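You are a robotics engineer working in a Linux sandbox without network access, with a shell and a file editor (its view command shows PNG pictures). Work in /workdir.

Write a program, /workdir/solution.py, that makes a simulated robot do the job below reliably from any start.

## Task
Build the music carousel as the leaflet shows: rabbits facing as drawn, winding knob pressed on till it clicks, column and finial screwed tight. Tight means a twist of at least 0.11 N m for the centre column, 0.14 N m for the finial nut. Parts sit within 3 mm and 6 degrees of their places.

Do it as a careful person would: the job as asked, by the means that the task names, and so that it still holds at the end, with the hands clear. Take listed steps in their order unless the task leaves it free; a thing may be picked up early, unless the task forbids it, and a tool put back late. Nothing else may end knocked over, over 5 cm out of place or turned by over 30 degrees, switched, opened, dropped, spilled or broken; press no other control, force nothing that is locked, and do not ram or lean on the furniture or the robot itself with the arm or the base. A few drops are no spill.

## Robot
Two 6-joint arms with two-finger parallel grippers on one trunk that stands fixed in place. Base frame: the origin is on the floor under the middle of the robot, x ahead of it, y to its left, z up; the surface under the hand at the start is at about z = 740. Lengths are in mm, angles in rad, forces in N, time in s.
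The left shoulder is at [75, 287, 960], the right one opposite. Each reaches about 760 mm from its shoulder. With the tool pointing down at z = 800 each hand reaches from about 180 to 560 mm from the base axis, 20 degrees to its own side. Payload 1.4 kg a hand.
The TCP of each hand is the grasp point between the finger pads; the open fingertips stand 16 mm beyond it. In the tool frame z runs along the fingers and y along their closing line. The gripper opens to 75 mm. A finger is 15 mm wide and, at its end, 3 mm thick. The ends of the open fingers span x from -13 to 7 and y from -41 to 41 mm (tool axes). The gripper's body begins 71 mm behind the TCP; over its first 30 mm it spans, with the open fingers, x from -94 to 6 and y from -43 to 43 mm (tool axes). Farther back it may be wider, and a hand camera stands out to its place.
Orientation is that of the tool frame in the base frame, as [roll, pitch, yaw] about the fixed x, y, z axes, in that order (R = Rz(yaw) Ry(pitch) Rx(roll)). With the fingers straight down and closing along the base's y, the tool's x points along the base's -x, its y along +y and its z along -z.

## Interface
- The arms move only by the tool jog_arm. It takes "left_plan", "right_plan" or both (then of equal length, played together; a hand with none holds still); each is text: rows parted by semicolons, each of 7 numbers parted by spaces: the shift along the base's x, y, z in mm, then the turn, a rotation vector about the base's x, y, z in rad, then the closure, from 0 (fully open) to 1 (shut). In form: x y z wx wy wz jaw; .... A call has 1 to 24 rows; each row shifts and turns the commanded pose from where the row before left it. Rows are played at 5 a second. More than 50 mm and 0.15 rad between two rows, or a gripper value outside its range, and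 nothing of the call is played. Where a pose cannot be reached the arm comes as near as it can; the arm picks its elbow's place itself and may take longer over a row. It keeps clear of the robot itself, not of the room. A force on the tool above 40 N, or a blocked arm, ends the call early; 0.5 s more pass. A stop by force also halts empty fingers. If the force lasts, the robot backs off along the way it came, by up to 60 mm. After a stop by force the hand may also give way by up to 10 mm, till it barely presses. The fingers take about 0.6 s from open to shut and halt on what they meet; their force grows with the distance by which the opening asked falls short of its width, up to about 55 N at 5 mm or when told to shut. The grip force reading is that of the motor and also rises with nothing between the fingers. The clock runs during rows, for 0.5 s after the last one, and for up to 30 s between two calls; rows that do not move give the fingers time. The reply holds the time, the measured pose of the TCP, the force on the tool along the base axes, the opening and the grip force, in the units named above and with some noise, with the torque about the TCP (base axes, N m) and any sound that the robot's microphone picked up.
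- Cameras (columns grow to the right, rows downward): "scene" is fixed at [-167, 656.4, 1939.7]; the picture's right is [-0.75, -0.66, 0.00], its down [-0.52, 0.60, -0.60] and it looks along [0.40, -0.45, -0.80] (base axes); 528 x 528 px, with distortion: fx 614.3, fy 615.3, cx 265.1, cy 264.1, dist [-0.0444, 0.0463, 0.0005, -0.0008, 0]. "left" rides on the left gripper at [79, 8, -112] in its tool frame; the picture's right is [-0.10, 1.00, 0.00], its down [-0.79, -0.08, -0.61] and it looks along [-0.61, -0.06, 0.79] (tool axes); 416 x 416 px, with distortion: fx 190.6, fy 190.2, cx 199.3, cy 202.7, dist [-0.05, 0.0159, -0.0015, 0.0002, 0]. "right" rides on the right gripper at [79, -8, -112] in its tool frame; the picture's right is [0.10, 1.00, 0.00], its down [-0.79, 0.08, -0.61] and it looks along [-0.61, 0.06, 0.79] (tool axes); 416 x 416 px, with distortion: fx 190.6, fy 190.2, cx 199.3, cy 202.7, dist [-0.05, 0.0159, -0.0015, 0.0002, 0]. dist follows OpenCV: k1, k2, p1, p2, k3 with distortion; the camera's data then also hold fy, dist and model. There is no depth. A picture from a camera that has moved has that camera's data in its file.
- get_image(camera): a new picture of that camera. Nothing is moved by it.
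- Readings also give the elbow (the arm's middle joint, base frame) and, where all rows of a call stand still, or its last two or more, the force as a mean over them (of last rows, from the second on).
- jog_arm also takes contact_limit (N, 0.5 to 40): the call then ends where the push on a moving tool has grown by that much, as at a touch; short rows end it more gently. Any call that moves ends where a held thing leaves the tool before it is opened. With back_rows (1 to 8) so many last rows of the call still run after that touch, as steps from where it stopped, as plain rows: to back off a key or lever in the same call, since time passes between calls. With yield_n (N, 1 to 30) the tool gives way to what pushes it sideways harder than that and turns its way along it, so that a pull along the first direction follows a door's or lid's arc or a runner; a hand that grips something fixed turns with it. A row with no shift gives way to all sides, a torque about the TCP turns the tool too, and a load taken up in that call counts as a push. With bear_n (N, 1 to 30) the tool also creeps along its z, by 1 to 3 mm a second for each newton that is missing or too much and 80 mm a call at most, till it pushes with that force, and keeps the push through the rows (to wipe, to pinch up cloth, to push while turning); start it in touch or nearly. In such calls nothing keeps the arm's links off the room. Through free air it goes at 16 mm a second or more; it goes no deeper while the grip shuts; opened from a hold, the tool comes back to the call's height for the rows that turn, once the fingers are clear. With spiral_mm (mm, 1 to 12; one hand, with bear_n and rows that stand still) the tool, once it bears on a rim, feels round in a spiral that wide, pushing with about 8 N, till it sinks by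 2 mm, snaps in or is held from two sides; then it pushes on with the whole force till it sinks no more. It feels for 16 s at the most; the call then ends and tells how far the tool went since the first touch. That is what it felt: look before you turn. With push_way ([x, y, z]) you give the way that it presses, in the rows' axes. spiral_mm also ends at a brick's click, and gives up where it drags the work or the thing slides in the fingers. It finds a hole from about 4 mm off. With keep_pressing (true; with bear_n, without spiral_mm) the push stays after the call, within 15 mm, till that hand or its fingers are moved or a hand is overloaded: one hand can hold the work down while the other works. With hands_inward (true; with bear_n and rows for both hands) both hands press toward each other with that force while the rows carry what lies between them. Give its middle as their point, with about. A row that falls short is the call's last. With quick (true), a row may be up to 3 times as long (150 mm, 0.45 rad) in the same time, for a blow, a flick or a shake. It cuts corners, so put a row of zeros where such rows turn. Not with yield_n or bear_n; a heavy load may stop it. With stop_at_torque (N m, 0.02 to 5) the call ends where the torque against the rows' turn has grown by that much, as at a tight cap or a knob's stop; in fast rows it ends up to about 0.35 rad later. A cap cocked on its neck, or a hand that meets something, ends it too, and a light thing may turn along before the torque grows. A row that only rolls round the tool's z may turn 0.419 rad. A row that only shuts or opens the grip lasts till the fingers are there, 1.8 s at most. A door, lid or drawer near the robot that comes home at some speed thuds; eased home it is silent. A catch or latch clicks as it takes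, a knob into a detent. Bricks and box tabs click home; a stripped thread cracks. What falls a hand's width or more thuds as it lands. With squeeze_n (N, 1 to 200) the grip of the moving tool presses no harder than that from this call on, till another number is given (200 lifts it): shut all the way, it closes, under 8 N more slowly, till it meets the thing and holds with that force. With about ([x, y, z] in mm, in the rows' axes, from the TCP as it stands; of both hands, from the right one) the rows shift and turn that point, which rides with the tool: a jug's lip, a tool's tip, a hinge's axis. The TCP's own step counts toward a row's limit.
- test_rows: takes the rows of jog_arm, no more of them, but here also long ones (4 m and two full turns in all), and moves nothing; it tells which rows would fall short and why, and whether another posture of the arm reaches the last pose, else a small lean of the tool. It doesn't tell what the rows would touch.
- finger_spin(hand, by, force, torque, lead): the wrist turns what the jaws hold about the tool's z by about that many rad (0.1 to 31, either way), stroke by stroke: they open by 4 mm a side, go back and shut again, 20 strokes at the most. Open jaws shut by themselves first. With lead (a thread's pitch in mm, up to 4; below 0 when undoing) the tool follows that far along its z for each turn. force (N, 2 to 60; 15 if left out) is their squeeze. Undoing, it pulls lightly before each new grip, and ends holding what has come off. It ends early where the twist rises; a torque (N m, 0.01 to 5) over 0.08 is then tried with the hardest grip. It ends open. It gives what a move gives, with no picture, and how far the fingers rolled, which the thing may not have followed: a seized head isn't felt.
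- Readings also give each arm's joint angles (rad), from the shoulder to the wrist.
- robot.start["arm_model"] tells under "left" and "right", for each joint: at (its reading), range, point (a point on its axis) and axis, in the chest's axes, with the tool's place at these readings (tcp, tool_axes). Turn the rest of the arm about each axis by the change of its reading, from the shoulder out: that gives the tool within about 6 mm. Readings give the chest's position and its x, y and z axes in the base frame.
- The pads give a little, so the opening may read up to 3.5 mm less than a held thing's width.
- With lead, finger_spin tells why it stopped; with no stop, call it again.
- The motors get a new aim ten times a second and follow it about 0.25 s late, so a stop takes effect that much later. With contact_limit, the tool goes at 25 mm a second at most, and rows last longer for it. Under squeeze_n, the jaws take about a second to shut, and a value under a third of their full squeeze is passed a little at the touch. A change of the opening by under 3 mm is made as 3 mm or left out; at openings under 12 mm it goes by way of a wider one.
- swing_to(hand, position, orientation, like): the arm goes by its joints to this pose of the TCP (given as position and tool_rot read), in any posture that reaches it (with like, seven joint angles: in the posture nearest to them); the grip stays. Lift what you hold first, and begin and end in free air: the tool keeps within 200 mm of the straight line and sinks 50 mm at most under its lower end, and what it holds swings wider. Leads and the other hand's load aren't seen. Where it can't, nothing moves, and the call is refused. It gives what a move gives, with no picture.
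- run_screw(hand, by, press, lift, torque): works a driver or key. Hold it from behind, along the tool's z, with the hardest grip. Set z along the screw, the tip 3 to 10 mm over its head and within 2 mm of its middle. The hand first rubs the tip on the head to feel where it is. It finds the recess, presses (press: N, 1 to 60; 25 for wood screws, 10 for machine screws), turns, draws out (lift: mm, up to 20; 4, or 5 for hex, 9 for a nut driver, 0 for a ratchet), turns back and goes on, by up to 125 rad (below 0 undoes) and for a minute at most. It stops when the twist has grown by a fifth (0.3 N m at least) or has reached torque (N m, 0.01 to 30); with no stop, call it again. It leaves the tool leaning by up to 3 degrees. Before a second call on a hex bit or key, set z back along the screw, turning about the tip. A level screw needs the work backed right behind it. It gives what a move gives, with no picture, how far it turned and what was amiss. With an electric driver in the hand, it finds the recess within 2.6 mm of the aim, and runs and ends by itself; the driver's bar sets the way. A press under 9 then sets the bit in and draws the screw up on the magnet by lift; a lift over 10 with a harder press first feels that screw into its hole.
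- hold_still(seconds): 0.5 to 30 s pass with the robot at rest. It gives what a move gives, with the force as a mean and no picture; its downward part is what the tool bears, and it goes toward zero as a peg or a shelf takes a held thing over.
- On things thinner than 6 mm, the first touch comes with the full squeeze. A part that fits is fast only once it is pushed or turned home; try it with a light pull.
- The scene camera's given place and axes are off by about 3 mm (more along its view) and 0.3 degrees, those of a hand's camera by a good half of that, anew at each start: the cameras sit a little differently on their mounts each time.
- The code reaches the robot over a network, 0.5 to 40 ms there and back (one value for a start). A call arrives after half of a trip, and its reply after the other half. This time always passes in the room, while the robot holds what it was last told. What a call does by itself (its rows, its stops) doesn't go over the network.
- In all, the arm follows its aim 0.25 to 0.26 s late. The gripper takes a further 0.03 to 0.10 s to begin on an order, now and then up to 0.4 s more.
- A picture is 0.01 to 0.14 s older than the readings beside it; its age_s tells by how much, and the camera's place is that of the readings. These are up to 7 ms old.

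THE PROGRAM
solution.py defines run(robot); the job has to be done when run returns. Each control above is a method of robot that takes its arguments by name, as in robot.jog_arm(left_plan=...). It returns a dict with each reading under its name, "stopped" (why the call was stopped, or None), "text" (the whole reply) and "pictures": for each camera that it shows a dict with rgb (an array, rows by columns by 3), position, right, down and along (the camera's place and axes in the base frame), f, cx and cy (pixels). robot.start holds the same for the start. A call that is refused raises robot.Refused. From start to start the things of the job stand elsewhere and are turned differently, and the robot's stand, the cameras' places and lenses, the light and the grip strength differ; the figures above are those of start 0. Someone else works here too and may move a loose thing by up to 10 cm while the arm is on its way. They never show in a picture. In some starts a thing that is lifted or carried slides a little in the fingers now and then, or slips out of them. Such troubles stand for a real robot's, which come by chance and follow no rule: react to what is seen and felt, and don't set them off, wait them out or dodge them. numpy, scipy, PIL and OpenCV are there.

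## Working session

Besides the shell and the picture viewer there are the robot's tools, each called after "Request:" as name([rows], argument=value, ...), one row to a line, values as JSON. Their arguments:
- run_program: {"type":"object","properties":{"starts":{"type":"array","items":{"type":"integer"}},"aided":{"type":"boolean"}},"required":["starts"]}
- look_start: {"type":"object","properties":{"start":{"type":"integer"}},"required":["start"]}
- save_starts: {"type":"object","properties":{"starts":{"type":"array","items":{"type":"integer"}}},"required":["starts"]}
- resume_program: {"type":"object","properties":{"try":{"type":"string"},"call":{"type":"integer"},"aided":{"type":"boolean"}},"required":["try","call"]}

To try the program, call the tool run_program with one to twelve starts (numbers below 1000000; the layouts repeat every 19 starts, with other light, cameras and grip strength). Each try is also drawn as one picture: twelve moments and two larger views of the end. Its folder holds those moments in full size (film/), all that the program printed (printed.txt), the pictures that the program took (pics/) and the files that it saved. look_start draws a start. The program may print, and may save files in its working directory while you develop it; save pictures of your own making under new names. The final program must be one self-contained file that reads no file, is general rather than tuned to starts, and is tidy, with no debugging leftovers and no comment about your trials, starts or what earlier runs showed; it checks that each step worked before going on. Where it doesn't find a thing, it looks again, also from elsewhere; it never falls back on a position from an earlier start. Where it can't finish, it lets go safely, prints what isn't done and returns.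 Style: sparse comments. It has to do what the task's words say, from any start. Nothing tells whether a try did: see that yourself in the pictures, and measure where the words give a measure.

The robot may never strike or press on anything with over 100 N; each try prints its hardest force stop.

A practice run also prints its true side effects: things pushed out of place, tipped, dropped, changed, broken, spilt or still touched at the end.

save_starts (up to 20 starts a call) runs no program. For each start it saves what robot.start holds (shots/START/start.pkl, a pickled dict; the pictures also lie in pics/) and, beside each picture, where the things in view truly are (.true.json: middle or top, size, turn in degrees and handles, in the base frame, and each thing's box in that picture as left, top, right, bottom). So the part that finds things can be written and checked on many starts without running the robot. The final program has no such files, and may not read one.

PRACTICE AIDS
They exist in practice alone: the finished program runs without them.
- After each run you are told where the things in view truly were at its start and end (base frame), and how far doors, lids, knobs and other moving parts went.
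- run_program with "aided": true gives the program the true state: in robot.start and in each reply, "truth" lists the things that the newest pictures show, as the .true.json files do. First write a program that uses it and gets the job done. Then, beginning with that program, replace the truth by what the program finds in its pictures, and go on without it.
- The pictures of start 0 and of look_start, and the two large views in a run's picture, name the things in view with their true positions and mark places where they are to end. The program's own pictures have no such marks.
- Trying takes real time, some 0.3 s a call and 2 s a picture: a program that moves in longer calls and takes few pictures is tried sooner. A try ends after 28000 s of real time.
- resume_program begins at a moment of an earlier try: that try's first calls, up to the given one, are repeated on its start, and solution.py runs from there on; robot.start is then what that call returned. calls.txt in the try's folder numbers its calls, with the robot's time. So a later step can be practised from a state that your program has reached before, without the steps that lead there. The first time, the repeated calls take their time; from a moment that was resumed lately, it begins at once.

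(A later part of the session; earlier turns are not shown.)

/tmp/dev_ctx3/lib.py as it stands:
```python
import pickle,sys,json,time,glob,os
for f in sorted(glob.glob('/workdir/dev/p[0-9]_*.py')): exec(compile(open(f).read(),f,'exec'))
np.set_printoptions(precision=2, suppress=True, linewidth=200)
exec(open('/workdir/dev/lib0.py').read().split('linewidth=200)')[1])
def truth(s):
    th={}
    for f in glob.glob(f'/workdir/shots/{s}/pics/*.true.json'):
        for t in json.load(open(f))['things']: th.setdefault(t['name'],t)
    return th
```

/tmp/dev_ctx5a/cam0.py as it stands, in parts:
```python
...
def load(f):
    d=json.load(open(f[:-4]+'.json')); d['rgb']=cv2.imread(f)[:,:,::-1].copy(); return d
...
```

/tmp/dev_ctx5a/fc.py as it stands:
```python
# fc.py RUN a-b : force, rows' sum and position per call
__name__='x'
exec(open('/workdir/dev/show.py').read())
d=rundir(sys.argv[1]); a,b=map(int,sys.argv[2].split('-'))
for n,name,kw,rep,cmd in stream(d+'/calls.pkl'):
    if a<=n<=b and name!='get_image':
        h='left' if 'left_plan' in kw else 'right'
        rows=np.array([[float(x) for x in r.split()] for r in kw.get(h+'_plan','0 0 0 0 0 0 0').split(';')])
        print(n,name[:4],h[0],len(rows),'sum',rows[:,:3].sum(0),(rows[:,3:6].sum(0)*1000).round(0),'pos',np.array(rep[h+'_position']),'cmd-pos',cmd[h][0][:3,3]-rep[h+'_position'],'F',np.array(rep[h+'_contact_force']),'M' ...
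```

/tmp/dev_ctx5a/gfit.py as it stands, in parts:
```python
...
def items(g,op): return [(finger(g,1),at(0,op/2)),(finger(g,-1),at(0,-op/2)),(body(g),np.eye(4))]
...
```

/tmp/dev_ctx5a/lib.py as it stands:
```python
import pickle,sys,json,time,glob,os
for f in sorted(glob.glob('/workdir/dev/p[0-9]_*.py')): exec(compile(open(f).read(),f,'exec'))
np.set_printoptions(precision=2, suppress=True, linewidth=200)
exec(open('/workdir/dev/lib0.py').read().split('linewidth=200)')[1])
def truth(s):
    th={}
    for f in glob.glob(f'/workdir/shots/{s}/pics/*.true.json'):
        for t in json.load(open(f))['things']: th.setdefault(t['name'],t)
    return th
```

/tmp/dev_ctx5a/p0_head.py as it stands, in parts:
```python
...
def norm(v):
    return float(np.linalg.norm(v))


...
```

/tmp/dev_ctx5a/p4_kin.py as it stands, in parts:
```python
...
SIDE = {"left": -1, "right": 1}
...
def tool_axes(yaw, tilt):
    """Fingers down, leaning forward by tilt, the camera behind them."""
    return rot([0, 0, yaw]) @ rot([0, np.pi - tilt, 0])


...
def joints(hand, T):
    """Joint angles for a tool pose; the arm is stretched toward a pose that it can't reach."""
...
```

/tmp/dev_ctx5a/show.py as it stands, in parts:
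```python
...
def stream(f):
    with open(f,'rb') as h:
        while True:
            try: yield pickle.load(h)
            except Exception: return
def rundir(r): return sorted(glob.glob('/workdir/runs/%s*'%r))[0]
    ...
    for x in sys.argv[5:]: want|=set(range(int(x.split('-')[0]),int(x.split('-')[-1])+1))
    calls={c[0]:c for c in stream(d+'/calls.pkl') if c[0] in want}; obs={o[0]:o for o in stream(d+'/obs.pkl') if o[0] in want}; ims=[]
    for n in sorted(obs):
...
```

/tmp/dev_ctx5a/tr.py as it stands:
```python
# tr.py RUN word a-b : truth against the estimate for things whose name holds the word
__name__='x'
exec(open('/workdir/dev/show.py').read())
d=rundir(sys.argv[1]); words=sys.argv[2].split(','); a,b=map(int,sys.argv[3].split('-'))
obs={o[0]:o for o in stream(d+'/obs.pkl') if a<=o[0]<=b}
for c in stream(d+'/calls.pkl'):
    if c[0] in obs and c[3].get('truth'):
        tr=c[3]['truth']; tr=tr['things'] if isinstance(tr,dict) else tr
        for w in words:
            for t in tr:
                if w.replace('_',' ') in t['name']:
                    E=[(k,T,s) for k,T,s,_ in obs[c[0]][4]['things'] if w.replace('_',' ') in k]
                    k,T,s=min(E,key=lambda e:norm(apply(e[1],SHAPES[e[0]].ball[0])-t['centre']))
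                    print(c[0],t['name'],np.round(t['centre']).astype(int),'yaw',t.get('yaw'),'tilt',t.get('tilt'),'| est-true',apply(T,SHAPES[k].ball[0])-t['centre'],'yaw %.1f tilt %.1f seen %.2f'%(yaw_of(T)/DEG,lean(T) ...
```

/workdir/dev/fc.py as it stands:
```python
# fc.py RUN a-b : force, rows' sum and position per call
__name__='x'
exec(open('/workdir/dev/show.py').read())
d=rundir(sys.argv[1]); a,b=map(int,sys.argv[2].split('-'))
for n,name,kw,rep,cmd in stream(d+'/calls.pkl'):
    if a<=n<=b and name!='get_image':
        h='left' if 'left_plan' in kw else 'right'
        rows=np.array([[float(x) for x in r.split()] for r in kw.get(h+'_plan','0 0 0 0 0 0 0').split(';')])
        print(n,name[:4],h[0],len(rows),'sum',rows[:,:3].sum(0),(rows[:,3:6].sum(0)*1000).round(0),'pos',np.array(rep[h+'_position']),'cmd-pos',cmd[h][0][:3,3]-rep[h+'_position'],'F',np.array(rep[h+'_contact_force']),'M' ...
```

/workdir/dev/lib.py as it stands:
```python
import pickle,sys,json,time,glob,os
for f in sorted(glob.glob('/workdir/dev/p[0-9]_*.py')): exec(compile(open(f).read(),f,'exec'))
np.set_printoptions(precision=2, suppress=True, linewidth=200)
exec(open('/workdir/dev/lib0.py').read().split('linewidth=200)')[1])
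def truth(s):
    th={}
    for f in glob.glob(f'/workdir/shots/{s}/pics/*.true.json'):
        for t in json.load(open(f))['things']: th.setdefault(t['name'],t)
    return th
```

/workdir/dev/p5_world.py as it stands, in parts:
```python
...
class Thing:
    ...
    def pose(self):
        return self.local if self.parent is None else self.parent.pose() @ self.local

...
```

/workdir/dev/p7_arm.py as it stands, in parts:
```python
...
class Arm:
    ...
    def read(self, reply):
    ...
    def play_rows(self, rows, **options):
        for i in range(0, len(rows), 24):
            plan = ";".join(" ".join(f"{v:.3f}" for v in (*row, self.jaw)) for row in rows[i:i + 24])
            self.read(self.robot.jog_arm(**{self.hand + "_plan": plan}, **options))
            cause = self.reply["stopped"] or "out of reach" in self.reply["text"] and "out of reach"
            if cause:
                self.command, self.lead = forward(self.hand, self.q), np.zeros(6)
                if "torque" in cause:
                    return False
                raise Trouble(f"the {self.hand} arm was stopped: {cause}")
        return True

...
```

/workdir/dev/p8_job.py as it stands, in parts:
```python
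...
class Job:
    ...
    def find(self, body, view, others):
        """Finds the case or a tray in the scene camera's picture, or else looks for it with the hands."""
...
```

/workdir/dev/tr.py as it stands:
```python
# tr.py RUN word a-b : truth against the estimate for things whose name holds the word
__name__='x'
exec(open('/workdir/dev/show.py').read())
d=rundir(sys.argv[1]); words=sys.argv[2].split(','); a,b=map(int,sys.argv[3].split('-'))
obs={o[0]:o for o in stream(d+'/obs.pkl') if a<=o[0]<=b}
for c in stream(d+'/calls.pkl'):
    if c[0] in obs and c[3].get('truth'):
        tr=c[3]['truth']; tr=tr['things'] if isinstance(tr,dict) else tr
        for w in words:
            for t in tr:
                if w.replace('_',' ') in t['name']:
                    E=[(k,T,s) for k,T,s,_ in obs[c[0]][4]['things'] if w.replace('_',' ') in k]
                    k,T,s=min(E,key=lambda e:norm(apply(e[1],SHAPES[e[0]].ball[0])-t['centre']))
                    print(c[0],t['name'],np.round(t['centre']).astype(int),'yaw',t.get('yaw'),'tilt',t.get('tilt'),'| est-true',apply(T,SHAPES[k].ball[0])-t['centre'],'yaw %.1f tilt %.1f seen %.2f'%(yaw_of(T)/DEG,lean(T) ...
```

```bash
cd /workdir && cat > dev/jq.py <<'E'
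# jq.py RUN a-b : commanded and measured joints
__name__='x'
exec(open('/workdir/dev/show.py').read())
np.set_printoptions(precision=3, suppress=True, linewidth=220)
d=rundir(sys.argv[1]); a,b=map(int,sys.argv[2].split('-'))
for n,name,kw,rep,cmd in stream(d+'/calls.pkl'):
    if a<=n<=b and name!='get_image':
        h='left' if 'left_plan' in kw else 'right'
        R=Rotation.from_euler('xyz',rep[h+'_tool_rot']).as_matrix(); q=joints(h,pose(R,rep[h+'_position']))
        print(n,h[0],'cmd',joints(h,cmd[h][0]),'q',q,'read',np.array(rep[h+'_joint angles']),'F',np.array(rep[h+'_contact_force']), [l[:150] for l in rep['text'].split('\n') if 'allow' in l][:1] if len(sys.argv)>3 else '')
E
python dev/jq.py 025_start4 9-15; python dev/fc.py 025_start4 9-15; echo; python dev/jq.py 025_start2 11-17;python dev/fc.py 025_start2 11-17; echo; python dev/jq.py 025_start15 437-447; echo; python dev/jq.py 025_start20 599-604; python - <<'E'
import pickle
s=pickle.load(open('/workdir/shots/0/start.pkl','rb'))
print([(j['range']) for j in s['arm_model']['left']['joints']] if 'joints' in s['arm_model']['left'] else s['arm_model']['left'])
E
```

```text
10 l cmd [-0.382  1.282  0.24   1.52  -0.059 -0.306] q [-0.383  1.238  0.338  1.465 -0.054 -0.296] read [0.384 1.236 0.    0.344 1.463 1.627 0.297] F [-1.3  0.1  0.5] 
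12 l cmd [-0.383  1.311  0.264  1.456 -0.072 -0.305] q [-0.387  1.274  0.313  1.43  -0.071 -0.311] read [0.387 1.271 0.    0.319 1.428 1.642 0.309] F [-0.2  0.2  0.7] 
13 l cmd [-0.386  1.322  0.24   1.473 -0.061 -0.3  ] q [-0.383  1.246  0.405  1.388 -0.065 -0.305] read [0.382 1.251 0.    0.394 1.395 1.635 0.304] F [-5.1  2.1  0.5] 
14 l cmd [-0.385  1.322  0.24   1.473 -0.073 -0.301] q [-0.385  1.266  0.359  1.407 -0.075 -0.305] read [0.384 1.265 0.    0.36  1.405 1.646 0.305] F [-0.1 -0.6  0.2] 
15 l cmd [-0.385  1.219  0.288  1.51  -0.073 -0.303] q [-0.385  1.266  0.359  1.407 -0.075 -0.305] read [0.384 1.265 0.    0.36  1.405 1.646 0.305] F [0.4 0.4 0.4] 
10 jog_ l 15 sum [117.7  12.8 -46.8] [  5. -56. 974.] pos [519.7 110.6 861. ] cmd-pos [0.15 0.7  2.21] F [-1.3  0.1  0.5] M [ 0.01  0.05 -0.04]
12 jog_ l 3 sum [  8.9  -1.2 -16.8] [  8. -20.   8.] pos [528.5 107.1 849.1] cmd-pos [-0.21  2.91 -6.17] F [-0.2  0.2  0.7] M [-0.02  0.01 -0.02]
13 jog_ l 2 sum [-2.5 -0.6 -4.5] [ -4.  18. -10.] pos [524.8 110.2 840.4] cmd-pos [ 1.21 -2.59  2.61] F [-5.1  2.1  0.5] M [ 0.02 -0.03  0.04]
14 jog_ l 3 sum [1.1 2.3 0.4] [11. -5.  3.] pos [527.2 110.  841.8] cmd-pos [-0.19  0.04  1.22] F [-0.1 -0.6  0.2] M [-0.05  0.    0.01]
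15 jog_ l 7 sum [-6.7  2.7 42.1] [ -7. -17.   0.] pos [527.2 110.  841.8] cmd-pos [-7.13  2.75 40.53] F [0.4 0.4 0.4] M [-0.04  0.01  0.02]

12 l cmd [-0.337  1.019  0.698  1.232 -0.021 -0.36 ] q [-0.344  1.018  0.692  1.233 -0.023 -0.357] read [0.344 1.016 0.    0.695 1.23  1.593 0.356] F [-2.9  1.6 -0.9] 
14 l cmd [-0.427  1.332  0.245  1.394 -0.041 -0.457] q [-0.423  1.274  0.353  1.34  -0.04  -0.456] read [0.422 1.274 0.    0.354 1.339 1.611 0.456] F [-4.1  1.6  0.3] 
15 l cmd [-0.425  1.325  0.24   1.396 -0.028 -0.451] q [-0.422  1.292  0.304  1.36  -0.032 -0.453] read [0.422 1.302 0.    0.283 1.372 1.604 0.454] F [-0.2  0.5 -0.1] 
16 l cmd [-0.423  1.331  0.24   1.396 -0.029 -0.454] q [-0.423  1.297  0.306  1.366 -0.031 -0.454] read [0.422 1.314 0.    0.271 1.384 1.602 0.454] F [-0.4  0.1 -0.1] 
17 l cmd [-0.423  1.24   0.24   1.502 -0.029 -0.454] q [-0.421  1.229  0.268  1.477 -0.029 -0.456] read [0.421 1.232 0.    0.26  1.482 1.599 0.457] F [-0.8  0.2 -0.6] 
12 jog_ l 14 sum [119.3  29.5 -33.3] [ -40.  -38. 1010.] pos [529.5 119.5 880.2] cmd-pos [-0.1   3.41 -2.18] F [-2.9  1.6 -0.9] M [ 0.   -0.03 -0.04]
14 jog_ l 9 sum [  2.8 -49.1 -41.3] [ 9. 18. 18.] pos [531.9  73.4 839.2] cmd-pos [-0.27 -1.91 -2.48] F [-4.1  1.6  0.3] M [ 0.   -0.02 -0.05]
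15 jog_ l 6 sum [ 0.7 -1.3  5. ] [-15.  -4.  -6.] pos [533.9  72.2 842.2] cmd-pos [-1.54 -1.89 -0.39] F [-0.2  0.5 -0.1] M [ 0.   -0.01  0.02]
16 jog_ l 5 sum [-0.8  0.5 -2.6] [2. 7. 3.] pos [531.6  72.5 839.7] cmd-pos [ 0.4  -1.07 -1.22] F [-0.4  0.1 -0.1] M [ 0.   -0.01  0.04]
17 jog_ l 7 sum [-14.7   6.6  45.5] [ 5. 11.  0.] pos [519.4  78.4 882.4] cmd-pos [-2.74 -0.05  1.35] F [-0.8  0.2 -0.6] M [ 0.01 -0.02 -0.01]

437 r cmd [ 0.688  1.011  0.864  1.456 -0.178  0.779] q [ 0.688  1.016  0.863  1.451 -0.174  0.777] read [0.688 1.018 0.    0.862 1.452 1.396 0.777] F [ 0.3  0.8 -0.6] 
439 r cmd [ 0.688  1.029  0.856  1.466 -0.178  0.781] q [ 0.686  1.018  0.864  1.452 -0.179  0.781] read [0.688 1.019 0.    0.864 1.452 1.393 0.782] F [-0.9 -1.2 -0.4] 
440 r cmd [ 0.688  1.03   0.855  1.466 -0.173  0.775] q [ 0.688  1.026  0.864  1.453 -0.175  0.778] read [0.688 1.026 0.    0.864 1.452 1.395 0.778] F [-1.8 -1.1 -0.2] 
441 r cmd [ 0.688  1.021  0.856  1.465 -0.179  0.776] q [ 0.688  1.025  0.858  1.452 -0.178  0.778] read [0.688 1.026 0.    0.857 1.454 1.393 0.778] F [-1.6 -1.1 -0.4] 
443 r cmd [ 0.688  1.037  0.844  1.475 -0.172  0.775] q [ 0.688  1.029  0.857  1.456 -0.174  0.779] read [0.688 1.028 0.    0.86  1.454 1.396 0.778] F [-1.7 -1.2 -1.9] 
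444 r cmd [ 0.688  1.037  0.844  1.475 -0.173  0.774] q [ 0.688  1.024  0.879  1.457 -0.176  0.777] read [0.688 1.023 0.    0.883 1.454 1.395 0.778] F [ 2.3  2.6 -0.3] 
445 r cmd [ 0.688  1.037  0.845  1.475 -0.172  0.775] q [ 0.688  1.024  0.882  1.455 -0.176  0.778] read [0.688 1.023 0.    0.883 1.454 1.395 0.778] F [0.7 0.7 0.3] 
446 r cmd [ 0.688  1.011  0.832  1.484 -0.176  0.778] q [ 0.688  0.992  0.881  1.455 -0.177  0.778] read [0.688 0.993 0.    0.88  1.456 1.393 0.778] F [ 0.5  0.2 -0.8] 
447 r cmd [-0.019  0.642  1.731  0.706  0.254 -1.54 ] q [ 0.688  0.992  0.88   1.455 -0.177  0.778] read [0.688 0.991 0.    0.88  1.456 1.393 0.778] F [-0.2 -0.9 -0.4] 

599 r cmd [-0.055  1.112  0.869  0.893 -0.1   -0.381] q [-0.055  1.122  0.856  0.903 -0.101 -0.384] read [-0.054  1.121  0.     0.857  0.902  1.471 -0.384] F [ 0.1 -0.1 -0.3] 
601 r cmd [-0.055  1.093  0.809  0.971 -0.1   -0.381] q [-0.053  1.11   0.802  0.976 -0.099 -0.384] read [-0.054  1.11   0.     0.803  0.976  1.471 -0.384] F [1.  0.3 0.5] 
603 r cmd [0.76  0.469 1.237 1.165 0.043 0.198] q [-0.054  1.172  0.315  1.427 -0.1   -0.384] read [-0.054  1.173  0.     0.314  1.428  1.471 -0.384] F [-0.7  0.  -1. ] 
604 r cmd [-0.054  1.188  0.24   1.507 -0.1   -0.384] q [-0.056  1.133  0.351  1.451 -0.1   -0.386] read [-0.056  1.134  0.     0.347  1.452  1.471 -0.386] F [-4.2  0.3 -0.8] 
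{'at': [0.73443, 0.233, 0.0, 1.44094, 1.46433, 1.57568, 0.73182], 'range': [[-2.58309, 3.01942], [-1.53589, 2.05949], [0.0, 0.0], [0.03491, 3.05433], [-1.53589, 1.53589], [0.03491, 3.10669], [-2.05949, 2.05949]], 'point': [[60.0, 300.0, -40.9], [74.8, 286.6, 0.0], [74.8, 286.6, 0.0], [120.1, 245.7, 256.9], [305.5, 78.3, 291.4], [335.0, 51.7, 217.5], [305.9, 78.2, 182.1]], 'axis': [[0.0, 0.0, -1.0], [0.6702, 0.7422, 0.0], [0.0, 0.0, 0.0], [0.6702, 0.7422, 0.0], [0.6702, 0.7422, 0.0], [0.7422, -0.6702, 0.0034], [-0.0058, -0.0014, 1.0]], 'slides': [False, False, False, False, False, False, False], 'tcp': [262.7, 78.5, 50.8], 'tool_axes': [[-1.0, 0.0027, -0.0058], [0.0027, 1.0, 0.0014], [0.0058, 0.0014, -1.0]]}
```

```bash
cd /workdir && python - <<'E'
__name__='x'
exec(open('/workdir/dev/show.py').read())
th={}
for s in range(0,19):
    try:
        for k,t in truth(s).items(): th.setdefault(k,t)
    except Exception as e: pass
for k,t in th.items(): print(k,t.get('size'),t['centre'][2])
lo=np.full(7,9.);hi=-lo
for d in glob.glob('runs/02[45]*'):
    for c in stream(d+'/calls.pkl'):
        for h in SIDE:
            if h+'_joint angles' in c[3] and c[0]>3:
                q=np.array(c[3][h+'_joint angles']); lo=np.minimum(lo,q); hi=np.maximum(hi,q)
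np.set_printoptions(precision=3);print(lo,hi)
E
python dev/sl.py 025 | head -40; grep -h "placed" runs/025*/log.txt | awk '{n=NF; if ($(n-2)<0.5) print $4,$(n-2),$(n-1),$n}' | sort | tr '\n' ';'
```

```text
music box case [190.0, 150.0, 90.0] 785.0
clockwork movement [42.0, 34.0, 57.0] 773.0
small gear [41.0, 41.0, 15.0] 752.0
large gear [54.0, 54.0, 15.0] 752.0
carousel deck [190.0, 150.0, 22.0] 756.0
carousel turntable [112.0, 112.0, 18.0] 754.0
little tree [23.0, 23.0, 49.0] 769.0
wooden rabbit [37.0, 10.0, 46.0] 768.0
brass pole [8.0, 8.0, 68.0] 779.0
striped canopy [119.0, 119.0, 35.0] 762.0
[-1.466 -0.255  0.     0.209  0.225  0.585 -1.965] [1.1   1.496 0.    2.621 1.623 2.234 2.051]
== 025_start10
49 movement true-est in tool [-0.8 -1.6  1.6] tilt 1 est 1 seen 0.63
== 025_start13
73 small gear true-est in tool [-1.8  0.   0.2] tilt 1 est 0 seen 0.65
434 rabbit true-est in tool [0.8 0.2 1.4] tilt 4 est 3 seen 0.48
== 025_start15
219 turntable true-est in tool [-0.1 -0.2 -0.1] tilt 1 est 1 seen 0.64
355 rabbit true-est in tool [ 1.2 -1.2 -1.3] tilt 4 est 4 seen 0.83
431 rabbit true-est in tool [-3.3 -6.  -1.6] tilt 1 est 1 seen 0.63
434 rabbit true-est in tool [ 1.  -0.3 -0. ] tilt 4 est 4 seen 0.67
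== 025_start2
58 movement true-est in tool [-5.6  4.7 -1.1] tilt 2 est 1 seen 0.66
83 large gear true-est in tool [-5.5  3.9 -0.1] tilt 0 est 1 seen 0.77
85 large gear true-est in tool [-4.9  2.8  1.5] tilt 2 est 1 seen 0.69
109 small gear true-est in tool [-6.3  6.4  0.2] tilt 0 est 0 seen 0.57
111 small gear true-est in tool [-4.4  1.8  0.4] tilt 1 est 1 seen 0.40
131 deck true-est in tool [-3.7  0.8  2.7] tilt 1 est 0 seen 0.86
== 025_start20
222 turntable true-est in tool [ 1.4  0.5 -1.2] tilt 0 est 0 seen 0.64
527 pole true-est in tool [0.2 1.  0.3] tilt 1 est 0 seen 0.70
554 pole true-est in tool [ 1.1 -0.3  0.4] tilt 1 est 1 seen 0.48
== 025_start4
== 025_start6
40 movement true-est in tool [-2.1  1.3  0.1] tilt 1 est 1 seen 0.60
128 deck true-est in tool [-1.9  0.2  4.3] tilt 0 est 0 seen 0.90
151 tree true-est in tool [-2.9 -0.   2.7] tilt 1 est 1 seen 0.89
517 pole true-est in tool [-1.  -0.2 -0.2] tilt 1 est 0 seen 0.85
== 025_start9
138 tree true-est in tool [-1.6 -0.7  1.1] tilt 2 est 0 seen 0.57
237 turntable true-est in tool [-0.5 -0.2  0.4] tilt 0 est 0 seen 0.63
373 rabbit true-est in tool [-4.2 -3.1 -2.6] tilt 0 est 0 seen 0.67
376 rabbit true-est in tool [ 1.6 -0.5 -1.1] tilt 4 est 4 seen 0.73
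403 rabbit true-est in tool [-2.2 -0.1 -0.5] tilt 4 est 4 seen 0.77
436 rabbit true-est in tool [-2.2  0.1  0.3] tilt 5 est 4 seen 0.47
491 pole true-est in tool [-5.9  1.6 -0.4] tilt 0 est 0 seen 0.91
493 pole true-est in tool [-1.5 -0.4  0.1] tilt 0 est 0 seen 0.53
515 pole true-est in tool [-8.2 -0.5  0.4] tilt 0 est 1 seen 0.94
517 pole true-est in tool [ 0.9  1.5 -1.2] tilt 1 est 1 seen 0.67
539 pole true-est in tool [-10.7   3.1  -0.6] tilt 0 est 0 seen 0.89
542 pole true-est in tool [ 2.3 -0.6  0.3] tilt 0 est 0 seen 0.14
column 0.44 122.09 0.15;pole 0.3 33.69 0.6;pole 0.46 38.81 0.64;rabbit 0.44 75.93 0.42;tree 0.19 11.24 0.23;tree 0.43 20.46 0.05;
```

```bash
cd /workdir && python - <<'E'
__name__='x'
exec(open('/workdir/dev/show.py').read())
seen=0
for c in stream('runs/025_start15/calls.pkl'):
    for l in c[3]['text'].split('\n'):
        if 'joints allow' in l and c[0]>425 and seen<2: print(c[0],l[:400]); seen+=1
E
for s in 6 9 10 13 20; do grep -h "==== step" runs/025_start$s/log.txt | tail -1;  grep -B1 -h "\] tight" runs/025_start$s/log.txt | cut -c1-100; done; python dev/tr.py 025_start2 deck 128-140; grep -n "TROUBLE" -B3 runs/024_start5/log.txt | grep -v settle | cut -c1-170 | head -20
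```

```text
426 right joints allow a turn about the tool's z of: [3.665, -0.349]
428 right joints allow a turn about the tool's z of: [3.665, -0.349]
[797 1194s] ==== step 22 overview  real 2082
[356 518s] >> jog_arm None ['head pan, tilt: [0.005, 0.892]']
[357 518s] tight [ 0.09  0.47 19.17] 0.52
--
[796 1194s] >> jog_arm None ['head pan, tilt: [0.005, 0.892]']
[797 1194s] tight [-0.45  0.   34.87] 0.82
[798 1210s] ==== step 22 overview  real 2100
[355 524s] twist 0.26 39 30.8
[359 528s] tight [ 0.51  0.12 19.95] 0.5
--
[794 1206s] twist 0.25 48 52.0
[798 1210s] tight [-0.07 -0.13 35.69] 0.82
[770 1183s] ==== step 22 overview  real 1984
[366 551s] twist 0.23 30 27.9
[370 555s] tight [-0.16  0.54 19.97] 0.48
--
[766 1179s] twist 0.22 48 44.3
[770 1183s] tight [ 0.08 -0.33 35.72] 0.8
[749 1148s] ==== step 22 overview  real 2085
[305 435s] twist 0.21 39 32.1
[309 439s] tight [ 0.18  0.29 19.91] 0.53
--
[745 1144s] twist 0.23 75 52.0
[749 1148s] tight [-0.03  0.16 35.05] 0.84
[812 1246s] ==== step 22 overview  real 2144
[351 527s] twist 0.23 39 32.9
[355 531s] tight [ 0.22  0.66 19.83] 0.47
--
[808 1242s] twist 0.25 48 43.3
[812 1246s] tight [-1.11 -0.72 35.84] 0.69
129 carousel deck [554 378 756] yaw -103.0 tilt 0 | est-true [-8.93 14.97  2.88] yaw -101.5 tilt 0.1 seen 0.89
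131 carousel deck [552 378 772] yaw -103.0 tilt 1 | est-true [-8.61 15.36  2.8 ] yaw -101.6 tilt 0.4 seen 0.86
136 carousel deck [552 373 756] yaw -106.0 tilt 0 | est-true [-5.12 20.95 73.8 ] yaw -101.5 tilt 0.5 seen 0.86
139 carousel deck [552 373 756] yaw -106.0 tilt 0 | est-true [-5.12 20.95 73.8 ] yaw -101.5 tilt 0.5 seen 0.02
10-[13 31s]   stays case 16.62 16.59 608.3 [ 0.  0.  0. -0.  0.  0.]
11-[13 31s] seen case 0.03 608.96 -0.22
12-[13 31s]   stays case 16.62 16.6 608.3 [ 0.  0.  0. -0.  0.  0.]
13:[13 31s] TROUBLE the case isn't where it was
--
449-[509 802s] down [-0.1  -0.09 -3.66] 0.03
450-[513 808s]   moved pole 19.0 31.88 42.13 [-1.32 -2.94 -2.24 -3.38  0.36 -0.21]
451-[513 808s] placed pole [-1.63 -3.46 -3.26 -2.94 -0.32 -0.17] 0.76 42.13 0.49
452:[513 808s] TROUBLE the pole isn't down in its seat
--
597-[656 1028s] align [-0.07 -0.09 -1.04]
598-[657 1030s] grip 20.8 20.6 [-0.03 -0.11  1.54  0.   -0.   -0.  ]
599-[658 1032s] >> jog_arm stopped in row 5 (right hand): the held thing left the tool; the commanded pose is now the measured one ['stopped in row 5 (right hand): the he
600:[658 1032s] TROUBLE the right arm was stopped: stopped in row 5 (right hand): the held thing left the tool; the commanded pose is now the measured one
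--
611-[668 1049s] align [ 0.27 -0.42  0.77]
612-[669 1052s] grip 0.0 20.6 [-0.5  -0.14 -0.22 -0.01 -0.    0.  ]
613:[669 1052s] TROUBLE the finial isn't between the fingers
--
624-[680 1069s] align [-0.11  0.62 -0.12]
```

```bash
cd /workdir && python - <<'E'
__name__='x'
exec(open('/workdir/dev/show.py').read())
np.set_printoptions(precision=3)
for d in sorted(glob.glob('runs/02[345]*')):
    obs=list(stream(d+'/obs.pkl')); 
    if not obs: continue
    A=obs[-1][4]['arms']; best={h:(0,) for h in SIDE}; ev=[]
    for n,name,kw,rep,cmd in stream(d+'/calls.pkl'):
        for h in SIDE:
            if h+'_plan' in kw:
                q=np.array(rep[h+'_joint angles']); best[h]=max(best[h],(q[4],round(joints(h,cmd[h][0])[3],3),n))
                if 'out of reach' in rep['text']:
                    l=[l for l in rep['text'].split('\n') if 'out of reach' in l][0]
                    ev.append((n,h[0],l[l.find('(row'):][:40],q[[3,4,6]]))
    off={h:(A[h]['errors'][:6]+A[h]['errors'][6:12]) for h in SIDE}
    print(d[5:],*['%s max %.3f cmd %.3f off4 %.3f off6 %.3f|'%(h[0],best[h][0],best[h][1],off[h][3],off[h][5]) for h in SIDE if len(best[h])>1],ev[:2])
E
```

```text
023_start1 l max 1.471 cmd 1.458 off4 -0.002 off6 0.037| r max 1.361 cmd 1.356 off4 0.000 off6 0.000| []
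023_start12 l max 1.356 cmd 1.355 off4 0.000 off6 0.000| r max 1.377 cmd 1.255 off4 0.019 off6 0.021| []
023_start3 l max 1.450 cmd 1.458 off4 -0.045 off6 -0.012| r max 1.360 cmd 1.356 off4 0.000 off6 0.000| []
023_start5 l max 1.464 cmd 1.458 off4 0.048 off6 -0.069| r max 1.358 cmd 1.359 off4 0.000 off6 0.000| []
023_start7 l max 1.464 cmd 1.458 off4 0.036 off6 -0.023| r max 1.351 cmd 1.359 off4 0.000 off6 0.000| []
023_start8 l max 1.360 cmd 1.355 off4 0.000 off6 0.000| r max 1.358 cmd 1.359 off4 -0.013 off6 -0.039| []
024_start1 l max 1.463 cmd 1.459 off4 -0.009 off6 0.036| r max 1.489 cmd 1.490 off4 0.019 off6 0.081| []
024_start12 l max 1.361 cmd 1.355 off4 0.000 off6 0.000| r max 1.403 cmd 1.012 off4 0.022 off6 0.022| []
024_start2 l max 1.456 cmd 1.460 off4 0.022 off6 0.028| r max 1.538 cmd 1.245 off4 -0.053 off6 -0.005| [(355, 'r', '(row 5: joint 4 at its end (1 is at the ', array([ 0.777,  1.527, -0.887])), (371, 'r', '(row 5: joint 4 at its end (1 is at the ', array([ 0.723,  1.525, -1.133]))]
024_start3 l max 1.454 cmd 1.457 off4 -0.043 off6 -0.008| r max 1.492 cmd 1.488 off4 0.050 off6 0.002| []
024_start4 l max 1.445 cmd 1.458 off4 -0.028 off6 -0.021| r max 1.623 cmd 4.083 off4 -0.067 off6 0.020| [(349, 'r', '(row 20: joint 4 at its end (1 is at the', array([ 0.983,  1.534, -0.367])), (350, 'r', '(row 2: joint 4 at its end (1 is at the ', array([ 0.988,  1.527, -0.447]))]
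024_start5 l max 1.461 cmd 1.457 off4 0.041 off6 -0.068| r max 1.503 cmd 1.355 off4 0.025 off6 -0.024| []
024_start7 l max 1.463 cmd 1.460 off4 0.023 off6 -0.021| r max 1.525 cmd 1.097 off4 0.009 off6 0.026| []
024_start8 l max 1.360 cmd 1.355 off4 0.000 off6 0.000| r max 1.529 cmd 1.473 off4 -0.015 off6 -0.036| []
025_start10 l max 1.457 cmd 1.458 off4 -0.023 off6 0.019| r max 1.538 cmd 1.162 off4 -0.025 off6 -0.030| []
025_start13 l max 1.358 cmd 1.355 off4 0.000 off6 0.000| r max 1.412 cmd 1.410 off4 -0.020 off6 -0.008| []
025_start15 l max 1.452 cmd 1.458 off4 -0.000 off6 0.082| r max 1.466 cmd 1.047 off4 0.050 off6 -0.038| [(445, 'r', '(row 1: joint 4 at its end (1 is at the ', array([0.883, 1.454, 0.778])), (447, 'r', '(row 1: joint 4 at its end (1 is at the ', array([0.88 , 1.456, 0.778]))]
025_start2 l max 1.482 cmd 1.502 off4 0.028 off6 0.024| r max 1.452 cmd 1.458 off4 -0.046 off6 -0.003| []
025_start20 l max 1.445 cmd 1.457 off4 -0.014 off6 0.036| r max 1.513 cmd 1.509 off4 0.022 off6 0.083| [(603, 'r', '(row 6: joint 4 at its end (1 is at the ', array([ 0.314,  1.428, -0.384]))]
025_start4 l max 1.463 cmd 1.520 off4 -0.038 off6 -0.012| r max 1.356 cmd 1.356 off4 0.000 off6 0.000| [(15, 'l', "(row 1: the arm can't take that pose fro", array([0.36 , 1.405, 0.305]))]
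025_start6 l max 1.452 cmd 1.458 off4 0.010 off6 0.003| r max 1.531 cmd 1.153 off4 -0.019 off6 -0.012| []
025_start9 l max 1.515 cmd 1.535 off4 -0.056 off6 -0.020| r max 1.463 cmd 1.465 off4 0.057 off6 0.018| []
```

```bash
cd /workdir && python - <<'E'
__name__='x'
exec(open('/workdir/dev/show.py').read())
np.set_printoptions(precision=3)
for d in sorted(glob.glob('runs/02[45]*')):
    cks=sorted(glob.glob(d+'/ck*')); at_={int(os.path.basename(f)[2:4]):int(f[:-4].split('_')[-1]) for f in cks}
    if 21 not in at_: continue
    Q=[]
    for n,name,kw,rep,cmd in stream(d+'/calls.pkl'):
        if at_[21]+8<n<at_.get(22,9999)-6:
            for h in SIDE:
                if h+'_plan' in kw: Q.append(np.r_[np.array(rep[h+'_joint angles'])[[3,4]],norm((np.array(rep[h+'_position'])-[60,-300*SIDE[h],0])[:2])])
    if Q: print(d[5:],np.min(Q,0),np.max(Q,0))
for r in (300,350,400,430,460):
    print(r,[[round(joints('right',pose(tool_axes(t,0),[60+r,-300,z]))[3],2) for t in (0,1.65)] for z in (880,925,970)])
E
```

```text
024_start1 [  1.033   1.215 411.567] [  1.363   1.356 420.348]
024_start3 [  1.192   1.147 400.661] [  1.477   1.265 404.388]
025_start10 [  1.045   1.265 401.624] [  1.353   1.391 405.922]
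025_start13 [  1.314   1.201 369.418] [  1.553   1.283 371.845]
025_start20 [  1.012   1.225 414.628] [  1.332   1.353 425.234]
025_start6 [  1.037   1.255 405.083] [  1.354   1.388 410.364]
025_start9 [  1.265   1.145 398.102] [  1.487   1.227 401.719]
300 [[np.float64(0.97), np.float64(0.93)], [np.float64(1.14), np.float64(1.1)], [np.float64(1.32), np.float64(1.28)]]
350 [[np.float64(1.05), np.float64(0.98)], [np.float64(1.22), np.float64(1.15)], [np.float64(1.4), np.float64(1.32)]]
400 [[np.float64(1.18), np.float64(1.06)], [np.float64(1.35), np.float64(1.23)], [np.float64(1.55), np.float64(1.41)]]
430 [[np.float64(1.29), np.float64(1.14)], [np.float64(1.48), np.float64(1.3)], [np.float64(1.83), np.float64(1.49)]]
460 [[np.float64(1.49), np.float64(1.23)], [np.float64(1.73), np.float64(1.41)], [np.float64(1.81), np.float64(1.64)]]
```

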